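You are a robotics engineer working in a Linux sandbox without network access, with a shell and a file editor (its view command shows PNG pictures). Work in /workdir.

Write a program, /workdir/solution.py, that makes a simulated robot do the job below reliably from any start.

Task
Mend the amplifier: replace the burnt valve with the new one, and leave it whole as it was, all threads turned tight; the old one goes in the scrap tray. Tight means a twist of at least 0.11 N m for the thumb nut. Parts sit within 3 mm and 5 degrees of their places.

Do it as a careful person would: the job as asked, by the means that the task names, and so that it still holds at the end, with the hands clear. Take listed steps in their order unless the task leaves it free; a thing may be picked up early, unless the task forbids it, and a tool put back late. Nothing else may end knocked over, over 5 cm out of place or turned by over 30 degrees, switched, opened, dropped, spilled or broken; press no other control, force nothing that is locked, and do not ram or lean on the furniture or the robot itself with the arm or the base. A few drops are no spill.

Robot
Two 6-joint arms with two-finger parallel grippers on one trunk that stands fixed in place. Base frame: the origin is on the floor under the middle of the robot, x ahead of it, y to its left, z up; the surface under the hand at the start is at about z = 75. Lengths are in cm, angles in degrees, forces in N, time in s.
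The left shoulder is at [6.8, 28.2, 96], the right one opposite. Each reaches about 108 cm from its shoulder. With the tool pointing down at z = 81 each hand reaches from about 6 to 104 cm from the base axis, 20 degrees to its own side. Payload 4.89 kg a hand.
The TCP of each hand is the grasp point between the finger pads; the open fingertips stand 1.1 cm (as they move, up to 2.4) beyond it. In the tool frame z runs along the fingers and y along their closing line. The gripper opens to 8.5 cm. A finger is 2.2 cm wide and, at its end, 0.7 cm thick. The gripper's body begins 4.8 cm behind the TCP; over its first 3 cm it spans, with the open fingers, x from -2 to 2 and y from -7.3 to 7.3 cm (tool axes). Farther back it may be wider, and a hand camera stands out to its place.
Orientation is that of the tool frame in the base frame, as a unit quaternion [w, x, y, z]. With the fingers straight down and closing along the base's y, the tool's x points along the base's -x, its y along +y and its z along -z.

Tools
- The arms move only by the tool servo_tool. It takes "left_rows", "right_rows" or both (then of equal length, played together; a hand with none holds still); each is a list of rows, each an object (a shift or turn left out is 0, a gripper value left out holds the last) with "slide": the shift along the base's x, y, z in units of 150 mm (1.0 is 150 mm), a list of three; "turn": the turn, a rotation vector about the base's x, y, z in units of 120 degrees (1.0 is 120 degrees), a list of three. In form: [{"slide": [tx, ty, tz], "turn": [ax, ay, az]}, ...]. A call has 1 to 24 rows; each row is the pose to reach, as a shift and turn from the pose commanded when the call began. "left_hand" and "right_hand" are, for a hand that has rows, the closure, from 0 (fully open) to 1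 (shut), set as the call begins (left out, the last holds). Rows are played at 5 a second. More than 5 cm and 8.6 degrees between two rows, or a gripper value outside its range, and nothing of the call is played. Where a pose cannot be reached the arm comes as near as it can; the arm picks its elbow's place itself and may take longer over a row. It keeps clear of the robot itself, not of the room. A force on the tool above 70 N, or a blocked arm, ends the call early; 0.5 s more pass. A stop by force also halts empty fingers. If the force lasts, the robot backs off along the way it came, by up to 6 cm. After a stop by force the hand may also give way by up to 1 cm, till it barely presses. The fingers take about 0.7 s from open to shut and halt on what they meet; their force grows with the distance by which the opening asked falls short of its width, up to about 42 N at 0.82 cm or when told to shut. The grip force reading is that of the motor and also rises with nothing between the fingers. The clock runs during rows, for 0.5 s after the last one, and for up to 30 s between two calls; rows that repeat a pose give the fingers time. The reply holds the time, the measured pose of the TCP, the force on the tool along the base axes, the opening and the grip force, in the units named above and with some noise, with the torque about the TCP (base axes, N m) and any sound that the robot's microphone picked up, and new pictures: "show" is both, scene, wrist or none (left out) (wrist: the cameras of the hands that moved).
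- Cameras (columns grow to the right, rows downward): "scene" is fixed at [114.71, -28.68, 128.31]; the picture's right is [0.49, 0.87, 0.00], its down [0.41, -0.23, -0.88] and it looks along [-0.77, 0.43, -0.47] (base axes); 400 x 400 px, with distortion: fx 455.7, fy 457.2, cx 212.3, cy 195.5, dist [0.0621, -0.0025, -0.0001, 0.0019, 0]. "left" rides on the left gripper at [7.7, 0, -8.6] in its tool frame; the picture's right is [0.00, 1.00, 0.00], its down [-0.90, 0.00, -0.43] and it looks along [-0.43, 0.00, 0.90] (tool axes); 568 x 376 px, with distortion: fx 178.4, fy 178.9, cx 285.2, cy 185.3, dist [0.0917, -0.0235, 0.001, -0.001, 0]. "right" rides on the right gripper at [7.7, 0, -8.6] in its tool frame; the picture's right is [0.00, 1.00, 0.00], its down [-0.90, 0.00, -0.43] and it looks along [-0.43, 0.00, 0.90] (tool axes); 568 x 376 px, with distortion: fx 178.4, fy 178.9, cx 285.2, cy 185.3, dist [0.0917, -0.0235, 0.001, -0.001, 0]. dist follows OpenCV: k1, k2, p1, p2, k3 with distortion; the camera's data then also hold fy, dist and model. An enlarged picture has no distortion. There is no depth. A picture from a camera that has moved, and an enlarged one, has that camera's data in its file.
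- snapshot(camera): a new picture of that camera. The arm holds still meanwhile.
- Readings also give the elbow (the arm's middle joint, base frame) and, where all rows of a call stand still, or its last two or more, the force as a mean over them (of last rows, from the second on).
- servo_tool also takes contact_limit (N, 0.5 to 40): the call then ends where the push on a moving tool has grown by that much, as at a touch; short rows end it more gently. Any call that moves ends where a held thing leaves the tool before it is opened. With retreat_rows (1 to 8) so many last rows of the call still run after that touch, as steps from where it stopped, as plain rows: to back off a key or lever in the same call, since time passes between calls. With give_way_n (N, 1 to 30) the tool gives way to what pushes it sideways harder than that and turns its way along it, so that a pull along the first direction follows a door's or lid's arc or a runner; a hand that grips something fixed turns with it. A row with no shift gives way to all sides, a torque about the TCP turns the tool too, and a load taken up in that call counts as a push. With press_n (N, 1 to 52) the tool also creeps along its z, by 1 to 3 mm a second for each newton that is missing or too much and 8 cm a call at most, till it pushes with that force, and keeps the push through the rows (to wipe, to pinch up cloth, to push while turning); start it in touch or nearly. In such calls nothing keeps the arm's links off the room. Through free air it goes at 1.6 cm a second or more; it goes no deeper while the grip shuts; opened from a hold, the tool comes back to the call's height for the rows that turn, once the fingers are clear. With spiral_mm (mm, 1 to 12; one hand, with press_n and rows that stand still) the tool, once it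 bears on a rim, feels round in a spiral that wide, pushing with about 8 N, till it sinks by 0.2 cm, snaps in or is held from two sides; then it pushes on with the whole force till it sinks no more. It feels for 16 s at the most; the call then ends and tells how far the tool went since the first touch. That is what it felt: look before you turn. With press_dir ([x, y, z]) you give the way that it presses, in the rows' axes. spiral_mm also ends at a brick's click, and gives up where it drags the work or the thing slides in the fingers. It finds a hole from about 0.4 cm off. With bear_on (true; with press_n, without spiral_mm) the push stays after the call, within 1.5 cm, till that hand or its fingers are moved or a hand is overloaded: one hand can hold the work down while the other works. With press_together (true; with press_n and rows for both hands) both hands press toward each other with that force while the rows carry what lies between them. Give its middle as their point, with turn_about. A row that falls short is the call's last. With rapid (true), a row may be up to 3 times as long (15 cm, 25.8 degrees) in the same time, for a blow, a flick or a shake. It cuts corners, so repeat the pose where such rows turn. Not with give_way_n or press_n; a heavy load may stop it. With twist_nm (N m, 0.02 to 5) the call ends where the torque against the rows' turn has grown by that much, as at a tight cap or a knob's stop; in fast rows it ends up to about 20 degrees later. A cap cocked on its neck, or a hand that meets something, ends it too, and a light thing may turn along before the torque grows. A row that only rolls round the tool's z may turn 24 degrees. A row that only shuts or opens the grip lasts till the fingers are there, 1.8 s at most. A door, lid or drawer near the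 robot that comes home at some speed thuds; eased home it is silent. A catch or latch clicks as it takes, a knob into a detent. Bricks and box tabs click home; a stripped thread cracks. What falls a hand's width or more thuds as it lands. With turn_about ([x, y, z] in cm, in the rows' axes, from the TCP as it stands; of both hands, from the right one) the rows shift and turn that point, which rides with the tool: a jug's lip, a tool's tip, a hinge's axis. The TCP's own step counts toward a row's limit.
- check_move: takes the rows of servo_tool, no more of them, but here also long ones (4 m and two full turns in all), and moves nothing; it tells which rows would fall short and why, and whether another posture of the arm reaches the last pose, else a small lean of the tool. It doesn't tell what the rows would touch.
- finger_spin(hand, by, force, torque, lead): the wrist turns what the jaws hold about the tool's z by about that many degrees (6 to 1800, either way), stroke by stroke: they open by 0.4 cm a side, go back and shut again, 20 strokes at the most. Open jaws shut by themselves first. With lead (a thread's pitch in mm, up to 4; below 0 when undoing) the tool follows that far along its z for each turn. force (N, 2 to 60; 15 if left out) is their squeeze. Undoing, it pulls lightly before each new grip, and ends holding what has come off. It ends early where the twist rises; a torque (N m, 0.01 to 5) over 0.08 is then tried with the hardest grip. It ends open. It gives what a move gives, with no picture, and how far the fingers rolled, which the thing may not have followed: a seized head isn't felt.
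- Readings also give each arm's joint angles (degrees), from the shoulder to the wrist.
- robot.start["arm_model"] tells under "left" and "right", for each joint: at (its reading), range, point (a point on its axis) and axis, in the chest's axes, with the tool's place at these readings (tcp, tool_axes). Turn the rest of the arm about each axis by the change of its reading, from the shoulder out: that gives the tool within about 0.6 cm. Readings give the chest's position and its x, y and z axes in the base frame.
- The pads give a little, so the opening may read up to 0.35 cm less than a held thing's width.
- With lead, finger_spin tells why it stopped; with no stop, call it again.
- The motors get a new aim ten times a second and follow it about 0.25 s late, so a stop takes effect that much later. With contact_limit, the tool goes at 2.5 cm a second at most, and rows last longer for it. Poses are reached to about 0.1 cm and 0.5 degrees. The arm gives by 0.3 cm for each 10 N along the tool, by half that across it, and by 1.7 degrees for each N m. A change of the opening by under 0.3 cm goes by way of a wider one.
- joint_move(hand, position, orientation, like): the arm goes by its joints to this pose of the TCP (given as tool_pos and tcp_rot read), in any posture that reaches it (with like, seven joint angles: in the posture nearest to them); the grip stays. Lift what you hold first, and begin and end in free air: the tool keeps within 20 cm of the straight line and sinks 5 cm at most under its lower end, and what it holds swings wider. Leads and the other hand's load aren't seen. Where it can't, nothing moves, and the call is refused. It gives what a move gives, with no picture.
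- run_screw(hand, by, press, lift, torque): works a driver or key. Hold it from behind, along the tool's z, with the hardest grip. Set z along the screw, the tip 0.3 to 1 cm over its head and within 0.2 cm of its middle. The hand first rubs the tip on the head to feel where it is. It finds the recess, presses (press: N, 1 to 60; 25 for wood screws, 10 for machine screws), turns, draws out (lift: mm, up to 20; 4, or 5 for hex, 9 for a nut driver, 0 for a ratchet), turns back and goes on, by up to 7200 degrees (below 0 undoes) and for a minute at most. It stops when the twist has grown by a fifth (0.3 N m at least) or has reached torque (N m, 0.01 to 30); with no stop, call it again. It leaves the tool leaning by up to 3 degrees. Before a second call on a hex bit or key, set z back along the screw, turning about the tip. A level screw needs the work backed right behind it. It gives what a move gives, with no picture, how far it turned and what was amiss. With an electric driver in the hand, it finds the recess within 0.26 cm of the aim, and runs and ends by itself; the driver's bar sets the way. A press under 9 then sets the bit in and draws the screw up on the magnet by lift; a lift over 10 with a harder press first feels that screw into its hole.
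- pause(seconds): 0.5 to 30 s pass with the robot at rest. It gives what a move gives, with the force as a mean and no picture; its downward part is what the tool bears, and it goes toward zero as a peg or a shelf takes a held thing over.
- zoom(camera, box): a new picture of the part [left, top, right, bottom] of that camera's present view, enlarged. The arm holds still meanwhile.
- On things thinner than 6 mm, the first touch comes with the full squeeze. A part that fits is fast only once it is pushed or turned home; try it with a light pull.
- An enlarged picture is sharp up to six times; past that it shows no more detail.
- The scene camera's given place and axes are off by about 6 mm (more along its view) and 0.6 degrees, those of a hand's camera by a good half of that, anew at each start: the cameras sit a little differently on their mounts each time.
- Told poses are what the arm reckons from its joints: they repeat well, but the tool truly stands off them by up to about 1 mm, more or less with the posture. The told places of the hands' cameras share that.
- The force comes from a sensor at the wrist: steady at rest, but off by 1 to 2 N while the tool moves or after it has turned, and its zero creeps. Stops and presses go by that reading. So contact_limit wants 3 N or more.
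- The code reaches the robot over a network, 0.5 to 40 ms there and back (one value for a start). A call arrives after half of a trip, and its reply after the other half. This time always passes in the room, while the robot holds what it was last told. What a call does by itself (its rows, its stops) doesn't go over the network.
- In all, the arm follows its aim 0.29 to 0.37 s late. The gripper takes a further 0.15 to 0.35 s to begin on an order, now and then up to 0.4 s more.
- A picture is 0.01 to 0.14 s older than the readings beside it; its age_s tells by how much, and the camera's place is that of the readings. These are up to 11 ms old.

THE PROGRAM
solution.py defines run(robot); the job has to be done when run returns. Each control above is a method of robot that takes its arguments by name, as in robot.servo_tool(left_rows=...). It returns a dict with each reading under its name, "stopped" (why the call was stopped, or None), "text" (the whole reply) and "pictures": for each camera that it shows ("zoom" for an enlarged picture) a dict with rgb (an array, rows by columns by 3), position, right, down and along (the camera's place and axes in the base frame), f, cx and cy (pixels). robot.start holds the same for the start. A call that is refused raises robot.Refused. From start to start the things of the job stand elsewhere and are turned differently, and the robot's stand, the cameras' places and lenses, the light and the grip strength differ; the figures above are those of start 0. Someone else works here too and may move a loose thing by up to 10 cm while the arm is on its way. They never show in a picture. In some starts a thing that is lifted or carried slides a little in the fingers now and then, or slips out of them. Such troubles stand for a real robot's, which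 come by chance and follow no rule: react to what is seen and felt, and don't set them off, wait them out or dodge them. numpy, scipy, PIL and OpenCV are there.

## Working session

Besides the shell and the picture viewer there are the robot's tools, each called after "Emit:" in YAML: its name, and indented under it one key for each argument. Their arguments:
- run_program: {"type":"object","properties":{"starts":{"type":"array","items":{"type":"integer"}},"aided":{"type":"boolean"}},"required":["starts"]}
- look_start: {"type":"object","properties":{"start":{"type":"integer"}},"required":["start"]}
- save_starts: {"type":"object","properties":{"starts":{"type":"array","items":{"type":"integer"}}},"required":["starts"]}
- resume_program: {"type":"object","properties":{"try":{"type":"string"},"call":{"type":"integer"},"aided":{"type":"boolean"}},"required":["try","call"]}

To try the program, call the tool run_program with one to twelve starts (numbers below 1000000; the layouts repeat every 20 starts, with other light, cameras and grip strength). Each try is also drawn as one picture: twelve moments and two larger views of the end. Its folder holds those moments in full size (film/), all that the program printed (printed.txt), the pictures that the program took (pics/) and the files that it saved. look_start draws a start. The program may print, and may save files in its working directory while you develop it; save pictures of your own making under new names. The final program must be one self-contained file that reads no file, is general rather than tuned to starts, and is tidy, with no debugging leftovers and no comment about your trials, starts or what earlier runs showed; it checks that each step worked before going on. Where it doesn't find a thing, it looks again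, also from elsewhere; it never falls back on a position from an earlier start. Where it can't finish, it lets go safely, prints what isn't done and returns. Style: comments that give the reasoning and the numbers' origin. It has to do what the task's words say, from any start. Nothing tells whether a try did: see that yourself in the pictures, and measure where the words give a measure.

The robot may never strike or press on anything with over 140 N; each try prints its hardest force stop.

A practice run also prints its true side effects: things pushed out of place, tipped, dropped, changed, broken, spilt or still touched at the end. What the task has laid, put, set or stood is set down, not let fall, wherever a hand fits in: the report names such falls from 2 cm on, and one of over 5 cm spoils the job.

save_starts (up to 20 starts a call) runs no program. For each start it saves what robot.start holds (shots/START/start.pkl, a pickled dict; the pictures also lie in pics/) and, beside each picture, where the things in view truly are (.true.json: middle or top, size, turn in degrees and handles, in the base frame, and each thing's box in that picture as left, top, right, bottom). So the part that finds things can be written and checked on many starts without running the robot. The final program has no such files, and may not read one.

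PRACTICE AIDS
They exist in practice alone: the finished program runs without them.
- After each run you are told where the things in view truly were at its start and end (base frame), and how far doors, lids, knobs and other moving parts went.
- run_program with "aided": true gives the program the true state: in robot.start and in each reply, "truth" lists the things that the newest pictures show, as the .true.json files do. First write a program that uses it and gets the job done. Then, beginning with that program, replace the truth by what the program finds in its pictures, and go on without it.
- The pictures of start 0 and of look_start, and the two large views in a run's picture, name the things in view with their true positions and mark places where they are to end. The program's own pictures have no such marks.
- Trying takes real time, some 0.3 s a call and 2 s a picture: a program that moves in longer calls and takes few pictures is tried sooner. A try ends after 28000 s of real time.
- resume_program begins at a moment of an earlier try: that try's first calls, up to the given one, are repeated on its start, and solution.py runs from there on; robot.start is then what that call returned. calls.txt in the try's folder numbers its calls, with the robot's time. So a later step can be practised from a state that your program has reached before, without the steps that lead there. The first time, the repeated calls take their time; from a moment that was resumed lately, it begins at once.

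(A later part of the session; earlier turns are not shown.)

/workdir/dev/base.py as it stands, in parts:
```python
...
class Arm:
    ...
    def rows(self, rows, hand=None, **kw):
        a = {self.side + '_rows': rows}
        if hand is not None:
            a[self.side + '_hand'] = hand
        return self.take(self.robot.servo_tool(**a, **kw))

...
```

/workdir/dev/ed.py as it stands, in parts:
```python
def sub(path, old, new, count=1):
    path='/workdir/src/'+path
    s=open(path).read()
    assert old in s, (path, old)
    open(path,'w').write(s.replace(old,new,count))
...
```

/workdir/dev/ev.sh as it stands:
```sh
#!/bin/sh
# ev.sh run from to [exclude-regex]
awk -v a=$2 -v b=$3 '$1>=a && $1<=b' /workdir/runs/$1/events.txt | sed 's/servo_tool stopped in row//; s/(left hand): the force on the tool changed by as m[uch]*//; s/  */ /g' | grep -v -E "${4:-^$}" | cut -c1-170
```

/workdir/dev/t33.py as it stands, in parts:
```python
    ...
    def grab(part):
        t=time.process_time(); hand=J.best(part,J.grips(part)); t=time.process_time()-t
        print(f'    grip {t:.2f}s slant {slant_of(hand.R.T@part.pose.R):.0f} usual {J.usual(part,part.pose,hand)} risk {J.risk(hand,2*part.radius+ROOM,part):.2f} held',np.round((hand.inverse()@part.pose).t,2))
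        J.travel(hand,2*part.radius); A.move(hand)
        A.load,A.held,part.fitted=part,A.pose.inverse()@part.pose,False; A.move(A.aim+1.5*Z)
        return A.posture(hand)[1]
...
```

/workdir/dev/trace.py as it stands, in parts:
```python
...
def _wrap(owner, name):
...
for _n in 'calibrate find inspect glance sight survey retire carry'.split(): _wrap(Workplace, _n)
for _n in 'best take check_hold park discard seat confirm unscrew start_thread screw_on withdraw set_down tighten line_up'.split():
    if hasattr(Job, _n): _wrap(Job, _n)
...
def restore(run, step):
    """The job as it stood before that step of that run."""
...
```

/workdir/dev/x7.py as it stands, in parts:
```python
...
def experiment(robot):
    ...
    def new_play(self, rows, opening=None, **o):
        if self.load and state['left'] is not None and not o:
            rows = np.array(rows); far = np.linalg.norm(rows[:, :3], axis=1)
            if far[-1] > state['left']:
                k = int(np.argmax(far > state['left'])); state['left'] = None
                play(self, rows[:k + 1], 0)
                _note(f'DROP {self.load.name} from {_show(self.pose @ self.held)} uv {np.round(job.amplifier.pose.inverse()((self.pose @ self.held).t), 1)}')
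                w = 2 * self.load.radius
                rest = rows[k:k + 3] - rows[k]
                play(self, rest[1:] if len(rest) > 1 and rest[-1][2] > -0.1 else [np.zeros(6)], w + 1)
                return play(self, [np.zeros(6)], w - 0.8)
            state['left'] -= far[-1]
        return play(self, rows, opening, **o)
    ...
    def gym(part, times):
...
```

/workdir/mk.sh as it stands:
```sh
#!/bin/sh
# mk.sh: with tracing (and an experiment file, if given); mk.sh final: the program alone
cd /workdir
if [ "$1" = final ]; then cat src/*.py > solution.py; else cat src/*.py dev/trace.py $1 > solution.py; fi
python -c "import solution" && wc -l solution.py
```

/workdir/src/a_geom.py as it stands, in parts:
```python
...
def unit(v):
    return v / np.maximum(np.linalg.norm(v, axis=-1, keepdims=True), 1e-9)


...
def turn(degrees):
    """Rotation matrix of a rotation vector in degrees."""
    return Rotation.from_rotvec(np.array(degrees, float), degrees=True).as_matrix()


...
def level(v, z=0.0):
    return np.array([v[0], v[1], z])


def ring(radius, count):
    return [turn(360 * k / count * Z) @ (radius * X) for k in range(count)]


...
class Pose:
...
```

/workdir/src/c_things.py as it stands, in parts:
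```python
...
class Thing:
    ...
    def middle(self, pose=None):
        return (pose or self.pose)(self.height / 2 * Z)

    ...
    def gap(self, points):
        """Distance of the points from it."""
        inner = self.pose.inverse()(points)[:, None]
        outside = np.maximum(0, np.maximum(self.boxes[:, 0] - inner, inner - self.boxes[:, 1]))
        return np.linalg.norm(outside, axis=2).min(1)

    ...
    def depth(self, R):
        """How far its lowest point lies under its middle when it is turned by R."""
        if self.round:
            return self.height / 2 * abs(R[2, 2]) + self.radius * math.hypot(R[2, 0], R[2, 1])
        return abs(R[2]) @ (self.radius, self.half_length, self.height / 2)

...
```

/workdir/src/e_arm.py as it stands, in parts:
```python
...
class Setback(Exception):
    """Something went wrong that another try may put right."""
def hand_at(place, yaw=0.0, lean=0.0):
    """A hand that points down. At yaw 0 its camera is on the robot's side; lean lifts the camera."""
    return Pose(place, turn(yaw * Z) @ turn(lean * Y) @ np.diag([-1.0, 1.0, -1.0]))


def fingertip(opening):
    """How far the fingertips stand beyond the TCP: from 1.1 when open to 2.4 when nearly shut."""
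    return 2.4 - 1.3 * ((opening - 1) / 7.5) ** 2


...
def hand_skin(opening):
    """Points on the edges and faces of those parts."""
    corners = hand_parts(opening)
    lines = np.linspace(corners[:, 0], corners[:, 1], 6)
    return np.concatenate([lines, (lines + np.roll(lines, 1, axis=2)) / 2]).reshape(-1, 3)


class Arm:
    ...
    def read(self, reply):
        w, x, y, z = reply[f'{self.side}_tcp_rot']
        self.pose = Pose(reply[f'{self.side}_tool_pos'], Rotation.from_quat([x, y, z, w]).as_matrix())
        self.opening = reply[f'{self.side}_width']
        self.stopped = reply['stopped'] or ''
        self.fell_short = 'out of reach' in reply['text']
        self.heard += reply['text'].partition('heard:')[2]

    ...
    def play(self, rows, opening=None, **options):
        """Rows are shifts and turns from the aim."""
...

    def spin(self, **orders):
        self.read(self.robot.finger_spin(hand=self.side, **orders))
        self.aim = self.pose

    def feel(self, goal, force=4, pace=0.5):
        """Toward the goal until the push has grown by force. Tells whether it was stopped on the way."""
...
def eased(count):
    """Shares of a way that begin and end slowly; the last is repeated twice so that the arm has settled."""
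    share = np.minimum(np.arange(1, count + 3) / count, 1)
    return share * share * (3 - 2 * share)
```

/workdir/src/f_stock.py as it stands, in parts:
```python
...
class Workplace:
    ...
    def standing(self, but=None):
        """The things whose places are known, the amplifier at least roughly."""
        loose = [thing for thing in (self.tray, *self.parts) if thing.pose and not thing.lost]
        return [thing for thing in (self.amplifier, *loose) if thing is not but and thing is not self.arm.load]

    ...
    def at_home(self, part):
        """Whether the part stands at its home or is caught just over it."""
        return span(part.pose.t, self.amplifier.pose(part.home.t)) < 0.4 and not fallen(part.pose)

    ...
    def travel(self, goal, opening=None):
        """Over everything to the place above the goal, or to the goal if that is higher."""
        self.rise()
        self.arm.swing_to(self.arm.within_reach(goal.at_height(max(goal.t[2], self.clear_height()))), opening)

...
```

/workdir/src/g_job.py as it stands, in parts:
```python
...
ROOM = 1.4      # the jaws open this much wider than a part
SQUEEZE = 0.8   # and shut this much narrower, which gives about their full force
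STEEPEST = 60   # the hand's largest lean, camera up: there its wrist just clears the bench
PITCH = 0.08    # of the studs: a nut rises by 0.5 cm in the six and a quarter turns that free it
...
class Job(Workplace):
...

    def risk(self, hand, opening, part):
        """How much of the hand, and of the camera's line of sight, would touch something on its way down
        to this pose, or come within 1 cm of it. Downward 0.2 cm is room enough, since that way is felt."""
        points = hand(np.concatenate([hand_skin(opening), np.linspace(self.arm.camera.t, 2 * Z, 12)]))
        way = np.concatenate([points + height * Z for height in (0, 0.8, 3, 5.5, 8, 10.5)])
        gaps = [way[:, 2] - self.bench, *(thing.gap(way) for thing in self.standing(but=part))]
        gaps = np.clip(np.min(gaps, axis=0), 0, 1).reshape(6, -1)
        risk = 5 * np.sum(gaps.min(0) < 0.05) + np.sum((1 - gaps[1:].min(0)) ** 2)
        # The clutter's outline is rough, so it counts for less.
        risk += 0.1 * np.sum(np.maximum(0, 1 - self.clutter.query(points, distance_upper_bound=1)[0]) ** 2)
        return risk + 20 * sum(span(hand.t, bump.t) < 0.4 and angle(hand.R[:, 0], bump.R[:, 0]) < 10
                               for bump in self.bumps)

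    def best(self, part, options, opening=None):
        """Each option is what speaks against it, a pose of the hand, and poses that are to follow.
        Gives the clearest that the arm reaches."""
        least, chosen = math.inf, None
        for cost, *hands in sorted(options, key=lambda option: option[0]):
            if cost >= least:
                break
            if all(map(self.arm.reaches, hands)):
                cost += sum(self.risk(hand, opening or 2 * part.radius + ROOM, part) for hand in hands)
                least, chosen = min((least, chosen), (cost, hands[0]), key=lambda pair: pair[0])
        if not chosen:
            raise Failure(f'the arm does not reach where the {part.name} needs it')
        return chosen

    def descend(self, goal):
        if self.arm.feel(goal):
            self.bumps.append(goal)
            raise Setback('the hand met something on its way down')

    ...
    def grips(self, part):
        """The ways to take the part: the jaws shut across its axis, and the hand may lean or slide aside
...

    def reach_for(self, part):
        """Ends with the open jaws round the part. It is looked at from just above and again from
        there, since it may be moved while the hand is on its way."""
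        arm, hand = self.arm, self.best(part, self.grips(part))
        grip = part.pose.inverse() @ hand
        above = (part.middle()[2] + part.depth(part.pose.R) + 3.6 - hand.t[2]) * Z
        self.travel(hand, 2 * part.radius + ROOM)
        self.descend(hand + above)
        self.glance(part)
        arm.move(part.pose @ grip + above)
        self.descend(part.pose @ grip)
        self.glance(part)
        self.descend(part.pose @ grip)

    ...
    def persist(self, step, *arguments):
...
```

```bash
cd /workdir && cat dev/gym.py | head -30; python dev/gym.py 025 | cut -c1-210 | head -70
```

```text
import sys,glob,re
for pat in sys.argv[1:]:
  for f in sorted(glob.glob(f'/workdir/runs/{pat}*/events.txt')):
    print('==',f.split('/')[-2]); on=False; out=[]; lastn=-1
    for l in open(f):
        l=re.sub(' +',' ',l).strip(); w=l.split()
        if 'DROP' in l:
            if out: print('  '+' | '.join(out))
            out=[f"{w[0]} {l[l.index('DROP')+5:l.index(' from')]} uv{l.split('uv')[-1]}"]; on=True
        elif on and ('GYM' in l or 'STEP' in l): out.append(' '.join(w[2:])); print('  '+' | '.join(out)); out=[]; on=False
        elif on and '= True' in l and 'tray' not in l and 'amplif' not in l:
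            m=re.search(r'\[(\S+) (\S+) (\S+) .* ERR [a-z ]+(\[.*\]) tilt (.*)',l); out.append(f'{w[0]} found {float(m[1]):.0f},{float(m[2]):.0f},{float(m[3])-75:.1f} e{m[4]} {m[5]}' if m else 'found?')
        elif on and '= False' in l: out.append('no')
        elif on and 'RAISED' in l and w[0]!=lastn and 'slipped' not in l:
            lastn=w[0]; out.append(' '.join(l.split('RAISED')[1].split()[-4:]))
        elif on and w[2]=='park' and 'RAISED' not in l: out.append('park')
    if out: print('  '+' | '.join(out))
== 025_start100
  132 left nut uv [-3. 15. 6.8] | 176 found 50,22,1.5 e[-0. -0.04 0.07] 180.0/180 | park | down where it should | park | down where it should | park | down where it should | park | down where it should | park |
  299 left nut uv [-1. 25. 6.9] | 319 found 58,41,1.5 e[ 0.03 -0.03 0.07] 180.0/180 | park | park | park | GYM left nut ok setbacks 1
  395 left nut uv [ 0. 14.5 14. ] | 439 found 56,34,1.2 e[-0.05 -0.02 0.06] 90.3/90 | park | park | park | GYM left nut ok setbacks 1
  514 left nut uv [-1. 23.6 6.8] | 534 found 59,38,0.1 e[ 0.03 -0.03 0.11] 0.0/0 | park | GYM left nut ok setbacks 1
  622 right nut uv [-6.4 24. 5.5] | 642 found 55,42,0.0 e[ 0.03 -0.02 0.08] 0.0/0 | park | GYM right nut ok setbacks 1
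  678 right nut uv [-2.9 -5.5 15.3] | 698 found 57,13,1.5 e[0.05 0.04 0.11] 180.0/180 | on its way down | on its way down | on its way down | on its way down | on its way down | on its way down | on its way dow
== 025_start101
  157 guard uv [-4.5 0.1 15.4] | 178 found 60,8,-0.0 e[-0.01 0.02 0.04] 0.0/0 | on its way down | on its way down | on its way down | on its way down | on its way down | on its way down | on its way down | on i
== 025_start102
  176 can uv [-6. -0. 2.2] | 197 found 70,8,0.1 e[ 0. -0.02 0.1 ] 0.0/0 | park | GYM can ok setbacks 1
  233 can uv [-6. -0.1 6.7] | 254 found 70,8,0.1 e[-0.02 0.01 0.13] 0.0/0 | park | GYM can ok setbacks 1
  291 can uv [-6. -0. 6.7] | 312 found 70,8,0.1 e[-0.02 0. 0.12] 0.0/0 | park | GYM can ok setbacks 1
  347 can uv [-5.9 0. 11.2] | 368 found 65,7,1.7 e[-0.01 0.03 0.11] 90.9/91 | park | park | GYM can ok setbacks 1
  424 can uv [-5.9 -0. 2.2] | 445 found 70,8,0.1 e[0.03 0.05 0.09] 0.0/0 | park | GYM can ok setbacks 1
  554 new valve uv [-1.4 -0. 6.3] | 575 found 73,7,1.3 e[-0. 0.02 0.15] 90.5/90 | park | park | GYM new valve ok setbacks 1
  628 new valve uv [-4.5 0.1 6.2] | 649 found 68,9,1.1 e[0. 0.03 0.23] 85.7/90 | park | park | GYM new valve ok setbacks 1
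  705 new valve uv [-6.2 15.2 1.5] | down where it should | 728 found 70,24,0.2 e[-0.04 0.02 0.3 ] 0.0/0 | park | GYM new valve ok setbacks 2
== 025_start103
  226 new valve uv [-7.6 0. 6.3] | 246 found 59,21,1.2 e[-0. -0.03 0.02] 96.8/96 | park | park | park | GYM new valve ok setbacks 1
  324 new valve uv [-4.4 0. 6.3] | 344 found 65,18,-0.0 e[ 0.03 -0.02 0.02] 0.0/0 | park | GYM new valve ok setbacks 1
  380 new valve uv [-7.8 -9. 1.5] | 401 found 64,6,-0.0 e[-0.05 -0.06 0.03] 0.0/0 | park | GYM new valve ok setbacks 1
  433 new valve uv [-7.5 0.1 6.3] | 453 found 62,18,1.0 e[-0.02 -0.11 -0.09] 89.0/90 | park | park | not where it was | 513 found 71,-8,1.0 e[-0.01 -0.13 -0.06] 90.2/90 | park | park | park | not where it was |
== 025_start104
  134 left nut uv [-4.1 12.7 10.6] | 154 found 61,25,1.2 e[0.09 0.09 0.26] 109.3/180 | on its way down | on its way down | on its way down | on its way down | on its way down | on its way down | on its way down
  233 right nut uv [-7.6 -8.6 15.4] | 254 found 52,4,-0.0 e[ 0.05 -0.03 -0.01] 0.0/0 | park | GYM right nut ok setbacks 1
  292 right nut uv [-7.6 -1. 15.4] | 312 found 53,13,-0.1 e[ 0.07 0.05 -0.06] 0.0/0 | park | GYM right nut ok setbacks 1
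  349 right nut uv [-5.5 -3. 15.4] | no | 377 found 48,15,1.1 e[ 0.07 -0.02 0.01] 90.4/90 | park | the other way round | park | park | GYM right nut ok setbacks 2
  463 right nut uv [-9.1 12.6 5.4] | 483 found 52,28,-0.1 e[-0.01 0.06 -0.03] 0.0/0 | park | GYM right nut ok setbacks 1
  520 right nut uv [-0.9 -7.7 15.3] | 565 found 61,24,1.3 e[ 0.1 0.02 -0.1 ] 180.0/180 | on its way down | on its way down | on its way down | on its way down | on its way down | on its way down | on its way do
== 025_start105
  155 guard uv [-8.5 8.5 15.4] | 175 found 58,21,0.1 e[-0.04 -0.02 0.11] 0.0/0 | park | GYM guard ok setbacks 1
  248 guard uv [-3.1 3. 15.4] | 268 found 59,18,-1.1 e[ 0.06 0.01 -1.01] 7.2/180 | on its way down | on its way down | on its way down | on its way down | on its way down | on its way down | on its way down | o
== 025_start110
  171 can uv [-9. -0. 7.] | no | no | no | no | no | no | no | no | no | no | no | no | 335 found 100,23,1.0 e[71.25 10.41 75. ] 81.6/90 | on its way down | not where it was | 365 found 93,23,1.5 e[71.21 10.47 
  434 new valve uv [-6.2 23.4 3. ] | no | no | no | no | 510 found 65,37,0.8 e[ 0.01 -0.04 -0.11] 86.4/90 | park | park | park | GYM new valve ok setbacks 1
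  584 new valve uv [-9. -0. 2.9] | 605 found 62,13,0.0 e[ 0.03 -0. 0.06] 0.0/0 | park | GYM new valve ok setbacks 1
  643 new valve uv [-7.9 9.6 3. ] | 663 found 63,25,0.9 e[ 0. 0.04 -0.18] 89.3/90 | park | park | GYM new valve ok setbacks 1
== 025_start111
  254 new valve uv [-4.5 -0. 6.2] | 274 found 66,13,1.0 e[ 0.12 0.05 -0.06] 88.2/90 | park | park | park | park | park | park | park | park | park | park | park | park | park | park | park | park | park | park 
```

```bash
cd /workdir && PYTHONPATH=dev:$PYTHONPATH python - <<'EOF'
from ed import *
f='g_job.py'
sub(f,"np.linspace(self.arm.camera.t, 2 * Z, 12)","np.linspace(self.arm.camera.t, Z, 12)")
sub(f,'''    def reach_for(self, part):
        """Ends with the open jaws round the part. It is looked at from just above and again from
        there, since it may be moved while the hand is on its way."""
        arm, hand = self.arm, self.best(part, self.grips(part))
''','''    def draw_out(self, part):
        """Shut fingertips bear lightly on the part and draw it toward more room."""
        def room(way):
            points = np.concatenate([part.pose(part.points) + share * way + Z for share in (0.3, 0.6, 1)])
            gaps = [self.clutter.query(points)[0], *(thing.gap(points) for thing in self.standing(but=part))]
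            return np.sqrt(np.clip(np.min(gaps, axis=0), 0, 6)).mean()
        way = max(ring(4.5, 16), key=room)
        tip = part.middle() + part.depth(part.pose.R) * Z
        hands = [hand_at(tip, yaw, lean) @ Pose(-fingertip(0) * Z) for yaw in range(0, 360, 15) for lean in (0, 15)]
        hand = self.best(part, [(hand.R[2, 2], hand, hand + way) for hand in hands], opening=0)
        self.travel(hand, 0)
        self.descend(hand + Z)
        self.arm.feel(hand - 0.5 * Z, pace=0.1)
        self.arm.wipe(way, 5)
        part.pose += way

    def reach_for(self, part):
        """Ends with the open jaws round the part. It is looked at from just above and again from
        there, since it may be moved while the hand is on its way."""
        arm, hand = self.arm, self.best(part, self.grips(part))
        if self.risk(hand, 2 * part.radius + ROOM, part) > TOUCH and not self.at_home(part):
            self.draw_out(part)
            part.lost = True
            raise Setback(f'the jaws had no room round the {part.name}')
''')
sub(f,"risk = 5 * np.sum(gaps.min(0) < 0.05)","risk = TOUCH * np.sum(gaps.min(0) < 0.05)")
sub(f,"STEEPEST = 60 ","TOUCH = 5       # what a touch counts for in a risk; a near miss counts for up to 1\nSTEEPEST = 60 ")
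sub(f,'''    def best(self, part, options, opening=None):''','''    def best(self, part, options, shut=False):''')
sub(f,"self.risk(hand, opening or 2 * part.radius + ROOM, part) for hand in hands)","self.risk(hand, part, shut) for hand in hands)")
sub(f,"for hand in hands], opening=0)","for hand in hands], shut=True)")
sub(f,"if self.risk(hand, 2 * part.radius + ROOM, part) > TOUCH","if self.risk(hand, part) > TOUCH")
sub(f,"def risk(self, hand, opening, part):","def risk(self, hand, part, shut=False):")
sub(f,"        points = hand(np.concatenate([hand_skin(opening), np","        skin = hand_skin(0 if shut else 2 * part.radius + ROOM)\n        points = hand(np.concatenate([skin, np")
sub('e_arm.py','''    def spin(self, **orders):''','''    def wipe(self, way, force):
        self.play(np.outer(eased(12), np.r_[way, 0, 0, 0]), press_n=force)

    def spin(self, **orders):''')
EOF
sed -i 's/J.risk(hand,2\*part.radius+ROOM,part)/J.risk(hand,part)/' dev/t33.py
sh dev/ev.sh 025_start101 140 200 | cut -c1-170 | head -50; ls runs/025_start101; sed -n 170,185p runs/025_start101/calls.txt | cut -c1-150
```

```text
 142 635.5 glance guard
 143 635.5 fit [63.05 48.97 74.99 y-0.3 t0.0] 0.95
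 143 635.5 = [63.05 48.97 74.99 y-0.3 t0.0] ERR guard [0.05 0.07 0.04] tilt 0.0/0
 145 638.6 glance guard
 146 638.6 fit [63.07 48.97 74.99 y-0.4 t0.0] 0.92
 146 638.6 = [63.07 48.97 74.99 y-0.4 t0.0] ERR guard [0.07 0.07 0.04] tilt 0.0/0
 149 642.8 check_hold 
 150 642.8 fit [0.05 0.02 2.37 y90.0 t179.9] 0.92
 150 642.8 = held [0.05 0.02 2.37 y90.0 t179.9] slant -0.1 ERR guard [0. 0.15 0.06] tilt 0.1/0
 150 642.8 best guard 
 150 642.8 = [65.99 7.99 88.86 y89.9 t179.9]
 150 642.8 carry [65.99 7.99 88.86 y89.9 t179.9]
 155 654.7 STEP 5
 155 654.7 check_hold 
 156 654.7 fit [0.05 0.02 2.38 y90.0 t179.9] 0.72
 156 654.7 = held [0.05 0.02 2.38 y90.0 t179.9] slant -0.1 ERR guard [-0.01 0.13 0.09] tilt 0.1/0
 156 654.7 park guard
 156 654.7 best guard 
 156 654.7 = [62.99 48.99 77.37 y89.9 t179.9]
 156 654.7 carry [62.99 48.99 77.37 y89.9 t179.9]
 157 656.3 DROP guard from [61.55 8.11 90.38 y-0.2 t0.2] uv [-4.5 0.1 15.4]
 158 658.0 ! servo_tool ['heard: thud'] pos [57.0, 8.0, 92.77] F [-0.1, 0.2, -0.2] T 0.0 w 5.44
 159 659.2 carry RAISED the guard slipped out of the fingers
 159 659.2 park RAISED the guard slipped out of the fingers
 159 659.2 withdraw 
 161 661.5 take guard
 161 661.5 find guard
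 170 672.3 scan 0.9s [60.52 8.03 74.99 y-0.2 t0.0] [60.52 9.03 74.99 y-0.2 t0.0] [60.52 2.53 74.99 y-0.2 t0.0]
 170 672.3 inspect guard [60.52 8.03 74.99 y-0.2 t0.0]
 178 682.5 fit [60.27 8.12 74.99 y0.5 t1.5] 0.91
 178 682.5 fit [60.26 8.12 74.99 y0.5 t1.8] 0.91
 178 682.5 fit [60.29 8.12 74.99 y0.6 t0.0] 0.91
 178 682.5 = True [60.29 8.12 74.99 y0.6 t0.0] ERR guard [-0.01 0.02 0.04] tilt 0.0/0
 178 682.5 best guard 
 178 682.5 = [60.29 8.12 77.39 y90.6 t180.0]
 181 691.5 ! 15 ['heard: pop'] pos [60.33, 8.11, 87.2] F [-0.1, 0.1, -0.1] T 0.0 w 5.85
 181 691.5 take RAISED the hand met something on its way down
 181 691.5 withdraw 
 183 694.4 take guard
 183 694.4 best guard 
 183 694.4 = [60.29 8.12 77.39 y-89.4 t180.0]
 186 703.7 ! 21 ['heard: snap'] pos [60.25, 8.12, 84.37] F [-2.4, 1.4, -0.1] T 0.05 w 5.8
 186 703.7 take RAISED the hand met something on its way down
 186 703.7 withdraw 
 188 706.8 ! servo_tool ['heard: pop'] pos [60.29, 8.12, 93.54] F [-0.1, -0.2, -0.5] T 0.0 w 6.8
 188 706.8 take guard
 188 706.8 best guard 
 188 706.8 = [60.29 8.12 77.39 y90.6 t180.0]
 191 716.8 ! 21 ['heard: snap'] pos [60.25, 8.03, 84.33] F [-3.9, -2.0, -0.5] T -0.05 w 5.76
 191 716.8 take RAISED the hand met something on its way down
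calls.txt
events.txt
film
film.png
log.pkl
pics
printed.txt
solution.py
state_1.pkl
state_2.pkl
state_3.pkl
state_4.pkl
state_5.pkl
170 672.3 s zoom
171 674.7 s servo_tool
172 674.7 s zoom
173 677.4 s servo_tool
174 678.6 s servo_tool
175 678.6 s zoom
176 681.3 s servo_tool
177 682.5 s servo_tool
178 682.5 s zoom
179 686.7 s servo_tool
180 688.0 s servo_tool
181 691.5 s servo_tool
182 692.7 s servo_tool
183 694.4 s servo_tool
184 697.8 s servo_tool
185 699.1 s servo_tool
```

```bash
cd /workdir && cat > dev/x8.py <<'EOF'


def experiment(robot):
    job = restore('025_start101', 5); arm = job.arm
    arm.load = None
    arm.read(robot._r.pause(seconds=0.5)); arm.aim = arm.pose
    job.guard.pose, job.guard.lost, job.guard.fitted = Pose((60.29, 8.12, 74.99), turn(0.6 * Z)), False, False
    _wrap(Job, 'draw_out')
    job.persist(job.clear_away, job.guard)
    job.persist(job.put_guard_on)
EOF
./mk.sh dev/x8.py
```

```text
1559 solution.py
```

Emit:
resume_program:
  try: "025_start101"
  call: 177
  aided: true

```text
start 101: the program ran to its end; ended at 865 s after 86 calls; force stops 0; side effects: none; picture: runs/026_start101/film.png
truly, at the start (base frame, cm): valve guard middle [66.0, 8.0, 87.2], turned -90.0 degrees; new valve middle [64.0, 32.0, 77.8], turned -64.0 degrees; power valve middle [66.0, 12.4, 83.1], turned -90.0 degrees; power valve middle [66.0, 3.6, 83.1], turned -90.0 degrees; screening can middle [66.0, 8.0, 82.7], turned -90.0 degrees; thumb nut middle [66.0, 16.5, 88.7], turned -90.0 degrees; thumb nut middle [66.0, -0.5, 88.7], turned -90.0 degrees; burnt valve middle [66.0, 8.0, 82.2], turned -90.0 degrees; scrap top [70.0, -12.0, 75.4], turned -90.0 degrees; scrap tray middle [70.0, -12.0, 76.4], turned -90.0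 degrees; valve holder middle [70.0, 25.0, 76.2], turned -90.0 degrees; amplifier middle [69.0, 8.0, 81.9], turned -90.0 degrees; guitar pick middle [81.9, -11.9, 75.1], turned -90.0 degrees; tin lid middle [85.0, -4.0, 77.8], turned -90.0 degrees; guitar pick middle [86.3, -16.5, 75.1], turned -40.0 degrees; marker middle [80.8, 29.8, 75.7], turned -86.0 degrees
truly, at the end (base frame, cm): valve guard middle [66.0, 8.0, 87.2], turned -89.0 degrees; new valve middle [64.0, 32.0, 77.8], turned -64.0 degrees; power valve middle [66.0, 12.4, 83.1], turned -90.0 degrees; power valve middle [66.0, 3.6, 83.1], turned -90.0 degrees; screening can middle [66.0, 8.0, 82.7], turned -90.0 degrees; thumb nut middle [60.1, 24.0, 75.7], turned -13.0 degrees; thumb nut middle [72.1, 35.0, 75.7], turned 45.0 degrees; burnt valve middle [66.0, 8.0, 82.2], turned -90.0 degrees; scrap top [70.0, -12.0, 75.4], turned -90.0 degrees; amplifier middle [69.0, 8.0, 81.9], turned -90.0 degrees; valve holder middle [70.0, 25.0, 76.2], turned -90.0 degrees; battery middle [85.0, 10.0, 75.7], turned -104.0 degrees; scrap tray middle [70.0, -12.0, 76.4], turned -90.0 degrees; tin lid middle [85.0, -4.0, 77.8], turned -90.0 degrees; battery middle [86.0, 13.3, 75.7], turned -82.0 degrees; pick tin middle [85.0, -4.0, 76.5], turned -90.0 degrees
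truly, parts that move: charger switch turns from -12 (shut) to 12 (open) degrees: -12 at the start, -12 to -12 on the way, -12 at the end; first spring contact slides from 0 (shut) to 4 (open) mm: -0 at the start, -0 to -0 on the way, -0 at the end; copy button slides from 0 (shut) to 2 (open) mm: -0 at the start, -0 to -0 on the way, -0 at the end
the jaws had no room round the guard; trying again
```

```bash
cd /workdir && sh dev/ev.sh 026_start101 0 90 | cut -c1-170 | grep -v ' fit ' | head -70
```

```text
 0 682.5 STEP 5
 0 682.5 take guard
 0 682.5 best guard 
 0 682.5 = [60.20 16.92 77.39 y90.6 t180.0]
 0 682.5 draw_out guard
 0 682.5 best guard 
 0 682.5 = [60.29 8.12 78.87 y180.0 t180.0]
 5 697.9 ! 13 [] pos [60.38, 8.06, 78.88] F [0.6, 0.4, 1.0] T 0.01 w 0.0
 6 701.4 take RAISED the jaws had no room round the guard
 6 701.4 withdraw 
 8 705.7 take guard
 8 705.7 find guard
 17 717.1 scan 1.0s [57.61 4.94 74.99 y0.6 t0.0] [57.61 2.44 74.99 y0.6 t0.0] [57.61 9.44 74.99 y0.6 t0.0]
 17 717.1 inspect guard [57.61 4.94 74.99 y0.6 t0.0]
 25 727.2 = True [57.61 4.97 75.00 y0.4 t0.0] ERR guard [0.01 0.07 0.05] tilt 0.0/0
 25 727.2 best guard 
 25 727.2 = [57.61 4.97 77.40 y90.4 t180.0]
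 29 741.9 glance guard
 30 741.9 = [57.56 4.97 75.00 y0.4 t0.0] ERR guard [-0.04 0.07 0.05] tilt 0.0/0
 32 745.1 glance guard
 33 745.1 = [57.58 5.00 75.00 y0.4 t0.0] ERR guard [-0.02 0.1 0.05] tilt 0.0/0
 36 749.2 check_hold 
 37 749.2 = held [0.03 0.03 2.22 y90.3 t179.7] slant -0.2 ERR guard [0.02 0.18 0.1 ] tilt 0.1/0
 37 749.2 park guard
 37 749.2 best guard 
 37 749.2 = [63.99 49.01 77.21 y90.1 t179.7]
 37 749.2 carry [63.99 49.01 77.21 y90.1 t179.7]
 42 775.0 set_down [63.99 49.01 77.21 y90.1 t179.7]
 45 780.0 ! 11 [] pos [64.05, 49.02, 77.28] F [0.3, -0.4, -0.4] T -0.01 w 4.4
 47 783.9 STEP 6
 47 783.9 seat guard 1.20 
 47 783.9 line_up guard
 47 783.9 best guard 
 47 783.9 = [66.01 8.03 88.89 y89.9 t180.0]
 47 783.9 sight [ 0. 8.5 12.5] [66.01 8.03 88.89 y89.9 t180.0] 6 6.00 0
 49 788.2 = [-0.01 -0. 0. ]
 49 788.2 sight [ 0. -8.5 12.5] [66.01 8.03 88.89 y89.9 t180.0] 6 6.00 0
 51 790.7 = [ 0.04 -0.01 0. ]
 51 790.7 take guard
 51 790.7 best guard 
 51 790.7 = [64.01 49.03 77.39 y89.9 t180.0]
 55 804.3 glance guard
 56 804.3 = [64.06 49.02 74.99 y-0.0 t0.0] ERR guard [0.06 0.02 0.04] tilt 0.0/0
 58 807.5 glance guard
 59 807.5 = [64.06 49.02 74.99 y-0.1 t0.0] ERR guard [0.06 0.02 0.04] tilt 0.0/0
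 62 811.8 check_hold 
 63 811.8 = held [-0.02 0.03 2.37 y90.2 t179.7] slant -0.2 ERR guard [0.04 0.13 0.06] tilt 0.1/0
 63 811.8 best guard 
 63 811.8 = [66.01 8.05 88.86 y90.3 t179.7]
 63 811.8 carry [66.01 8.05 88.86 y90.3 t179.7]
 67 840.6 check_hold 
 68 840.6 = held [-0.02 0.02 2.39 y90.2 t179.7] slant -0.2 ERR guard [-0. 0.1 0.09] tilt 0.1/0
 74 851.7 ! 19 [] pos [66.04, 8.03, 88.92] F [0.2, 0.1, 0.3] T 0.0 w 4.4
 75 852.9 confirm guard
 76 854.4 inspect guard [66.03 8.02 86.49 y0.0 t0.0]
 85 865.1 = True [66.02 7.98 86.47 y0.5 t0.0] ERR guard [ 0.02 -0.02 0.02] tilt 0.0/0
```

```bash
cd /workdir && python - <<'EOF'
s=open('dev/x7.py').read()
s=s.replace("state['left'] is not None and not o:","state['left'] is not None and set(o) <= {'contact_limit'}:")
s=s.replace("""                play(self, rows[:k + 1], 0)
""","""                part = (state0 / far[-1]) * rows[-1] if k == 0 else rows[k - 1] + (rows[k] - rows[k - 1]) * (state0 - far[k - 1]) / (far[k] - far[k - 1])
                play(self, np.vstack([rows[:k], part]), opening, **o)
""")
s=s.replace("k = int(np.argmax(far > state['left'])); state['left'] = None","k = int(np.argmax(far > state['left'])); state0 = state['left']; state['left'] = None")
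s=s.replace("""                rest = rows[k:k + 3] - rows[k]
                play(self, rest[1:] if len(rest) > 1 and rest[-1][2] > -0.1 else [np.zeros(6)], w + 1)
""","""                step = unit(level(rows[-1][:3])) * 0.5
                play(self, np.outer([1, 2, 3], np.r_[step, 0, 0, 0]), w + 1)
""")
open('dev/x7.py','w').write(s)
s=open('dev/trace.py').read()
s=s.replace("'best take check_hold","'best take draw_out check_hold")
open('dev/trace.py','w').write(s)
s=open('dev/gym.py').read()
s=s.replace("        elif on and w[2]=='park'","        elif on and w[2]=='draw_out' and 'RAISED' not in l: out.append('DRAG')\n        elif on and w[2]=='park'")
open('dev/gym.py','w').write(s)
EOF
sed -n 3,24p dev/x7.py; ./mk.sh dev/x7.py; rm -rf dev/src_027; cp -r src dev/src_027
```

```text
# drops each part several times on purpose, to practise the recoveries
def experiment(robot):
    import os, zlib, traceback
    number = int(os.getcwd().split('start')[-1])
    rng = np.random.default_rng(number)
    state = {'left': None}
    play = Arm.play
    def new_play(self, rows, opening=None, **o):
        if self.load and state['left'] is not None and set(o) <= {'contact_limit'}:
            rows = np.array(rows); far = np.linalg.norm(rows[:, :3], axis=1)
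            if far[-1] > state['left']:
                k = int(np.argmax(far > state['left'])); state0 = state['left']; state['left'] = None
                part = (state0 / far[-1]) * rows[-1] if k == 0 else rows[k - 1] + (rows[k] - rows[k - 1]) * (state0 - far[k - 1]) / (far[k] - far[k - 1])
                play(self, np.vstack([rows[:k], part]), opening, **o)
                _note(f'DROP {self.load.name} from {_show(self.pose @ self.held)} uv {np.round(job.amplifier.pose.inverse()((self.pose @ self.held).t), 1)}')
                w = 2 * self.load.radius
                step = unit(level(rows[-1][:3])) * 0.5
                play(self, np.outer([1, 2, 3], np.r_[step, 0, 0, 0]), w + 1)
                return play(self, [np.zeros(6)], w - 0.8)
            state['left'] -= far[-1]
        return play(self, rows, opening, **o)
    Arm.play = new_play
1604 solution.py
```

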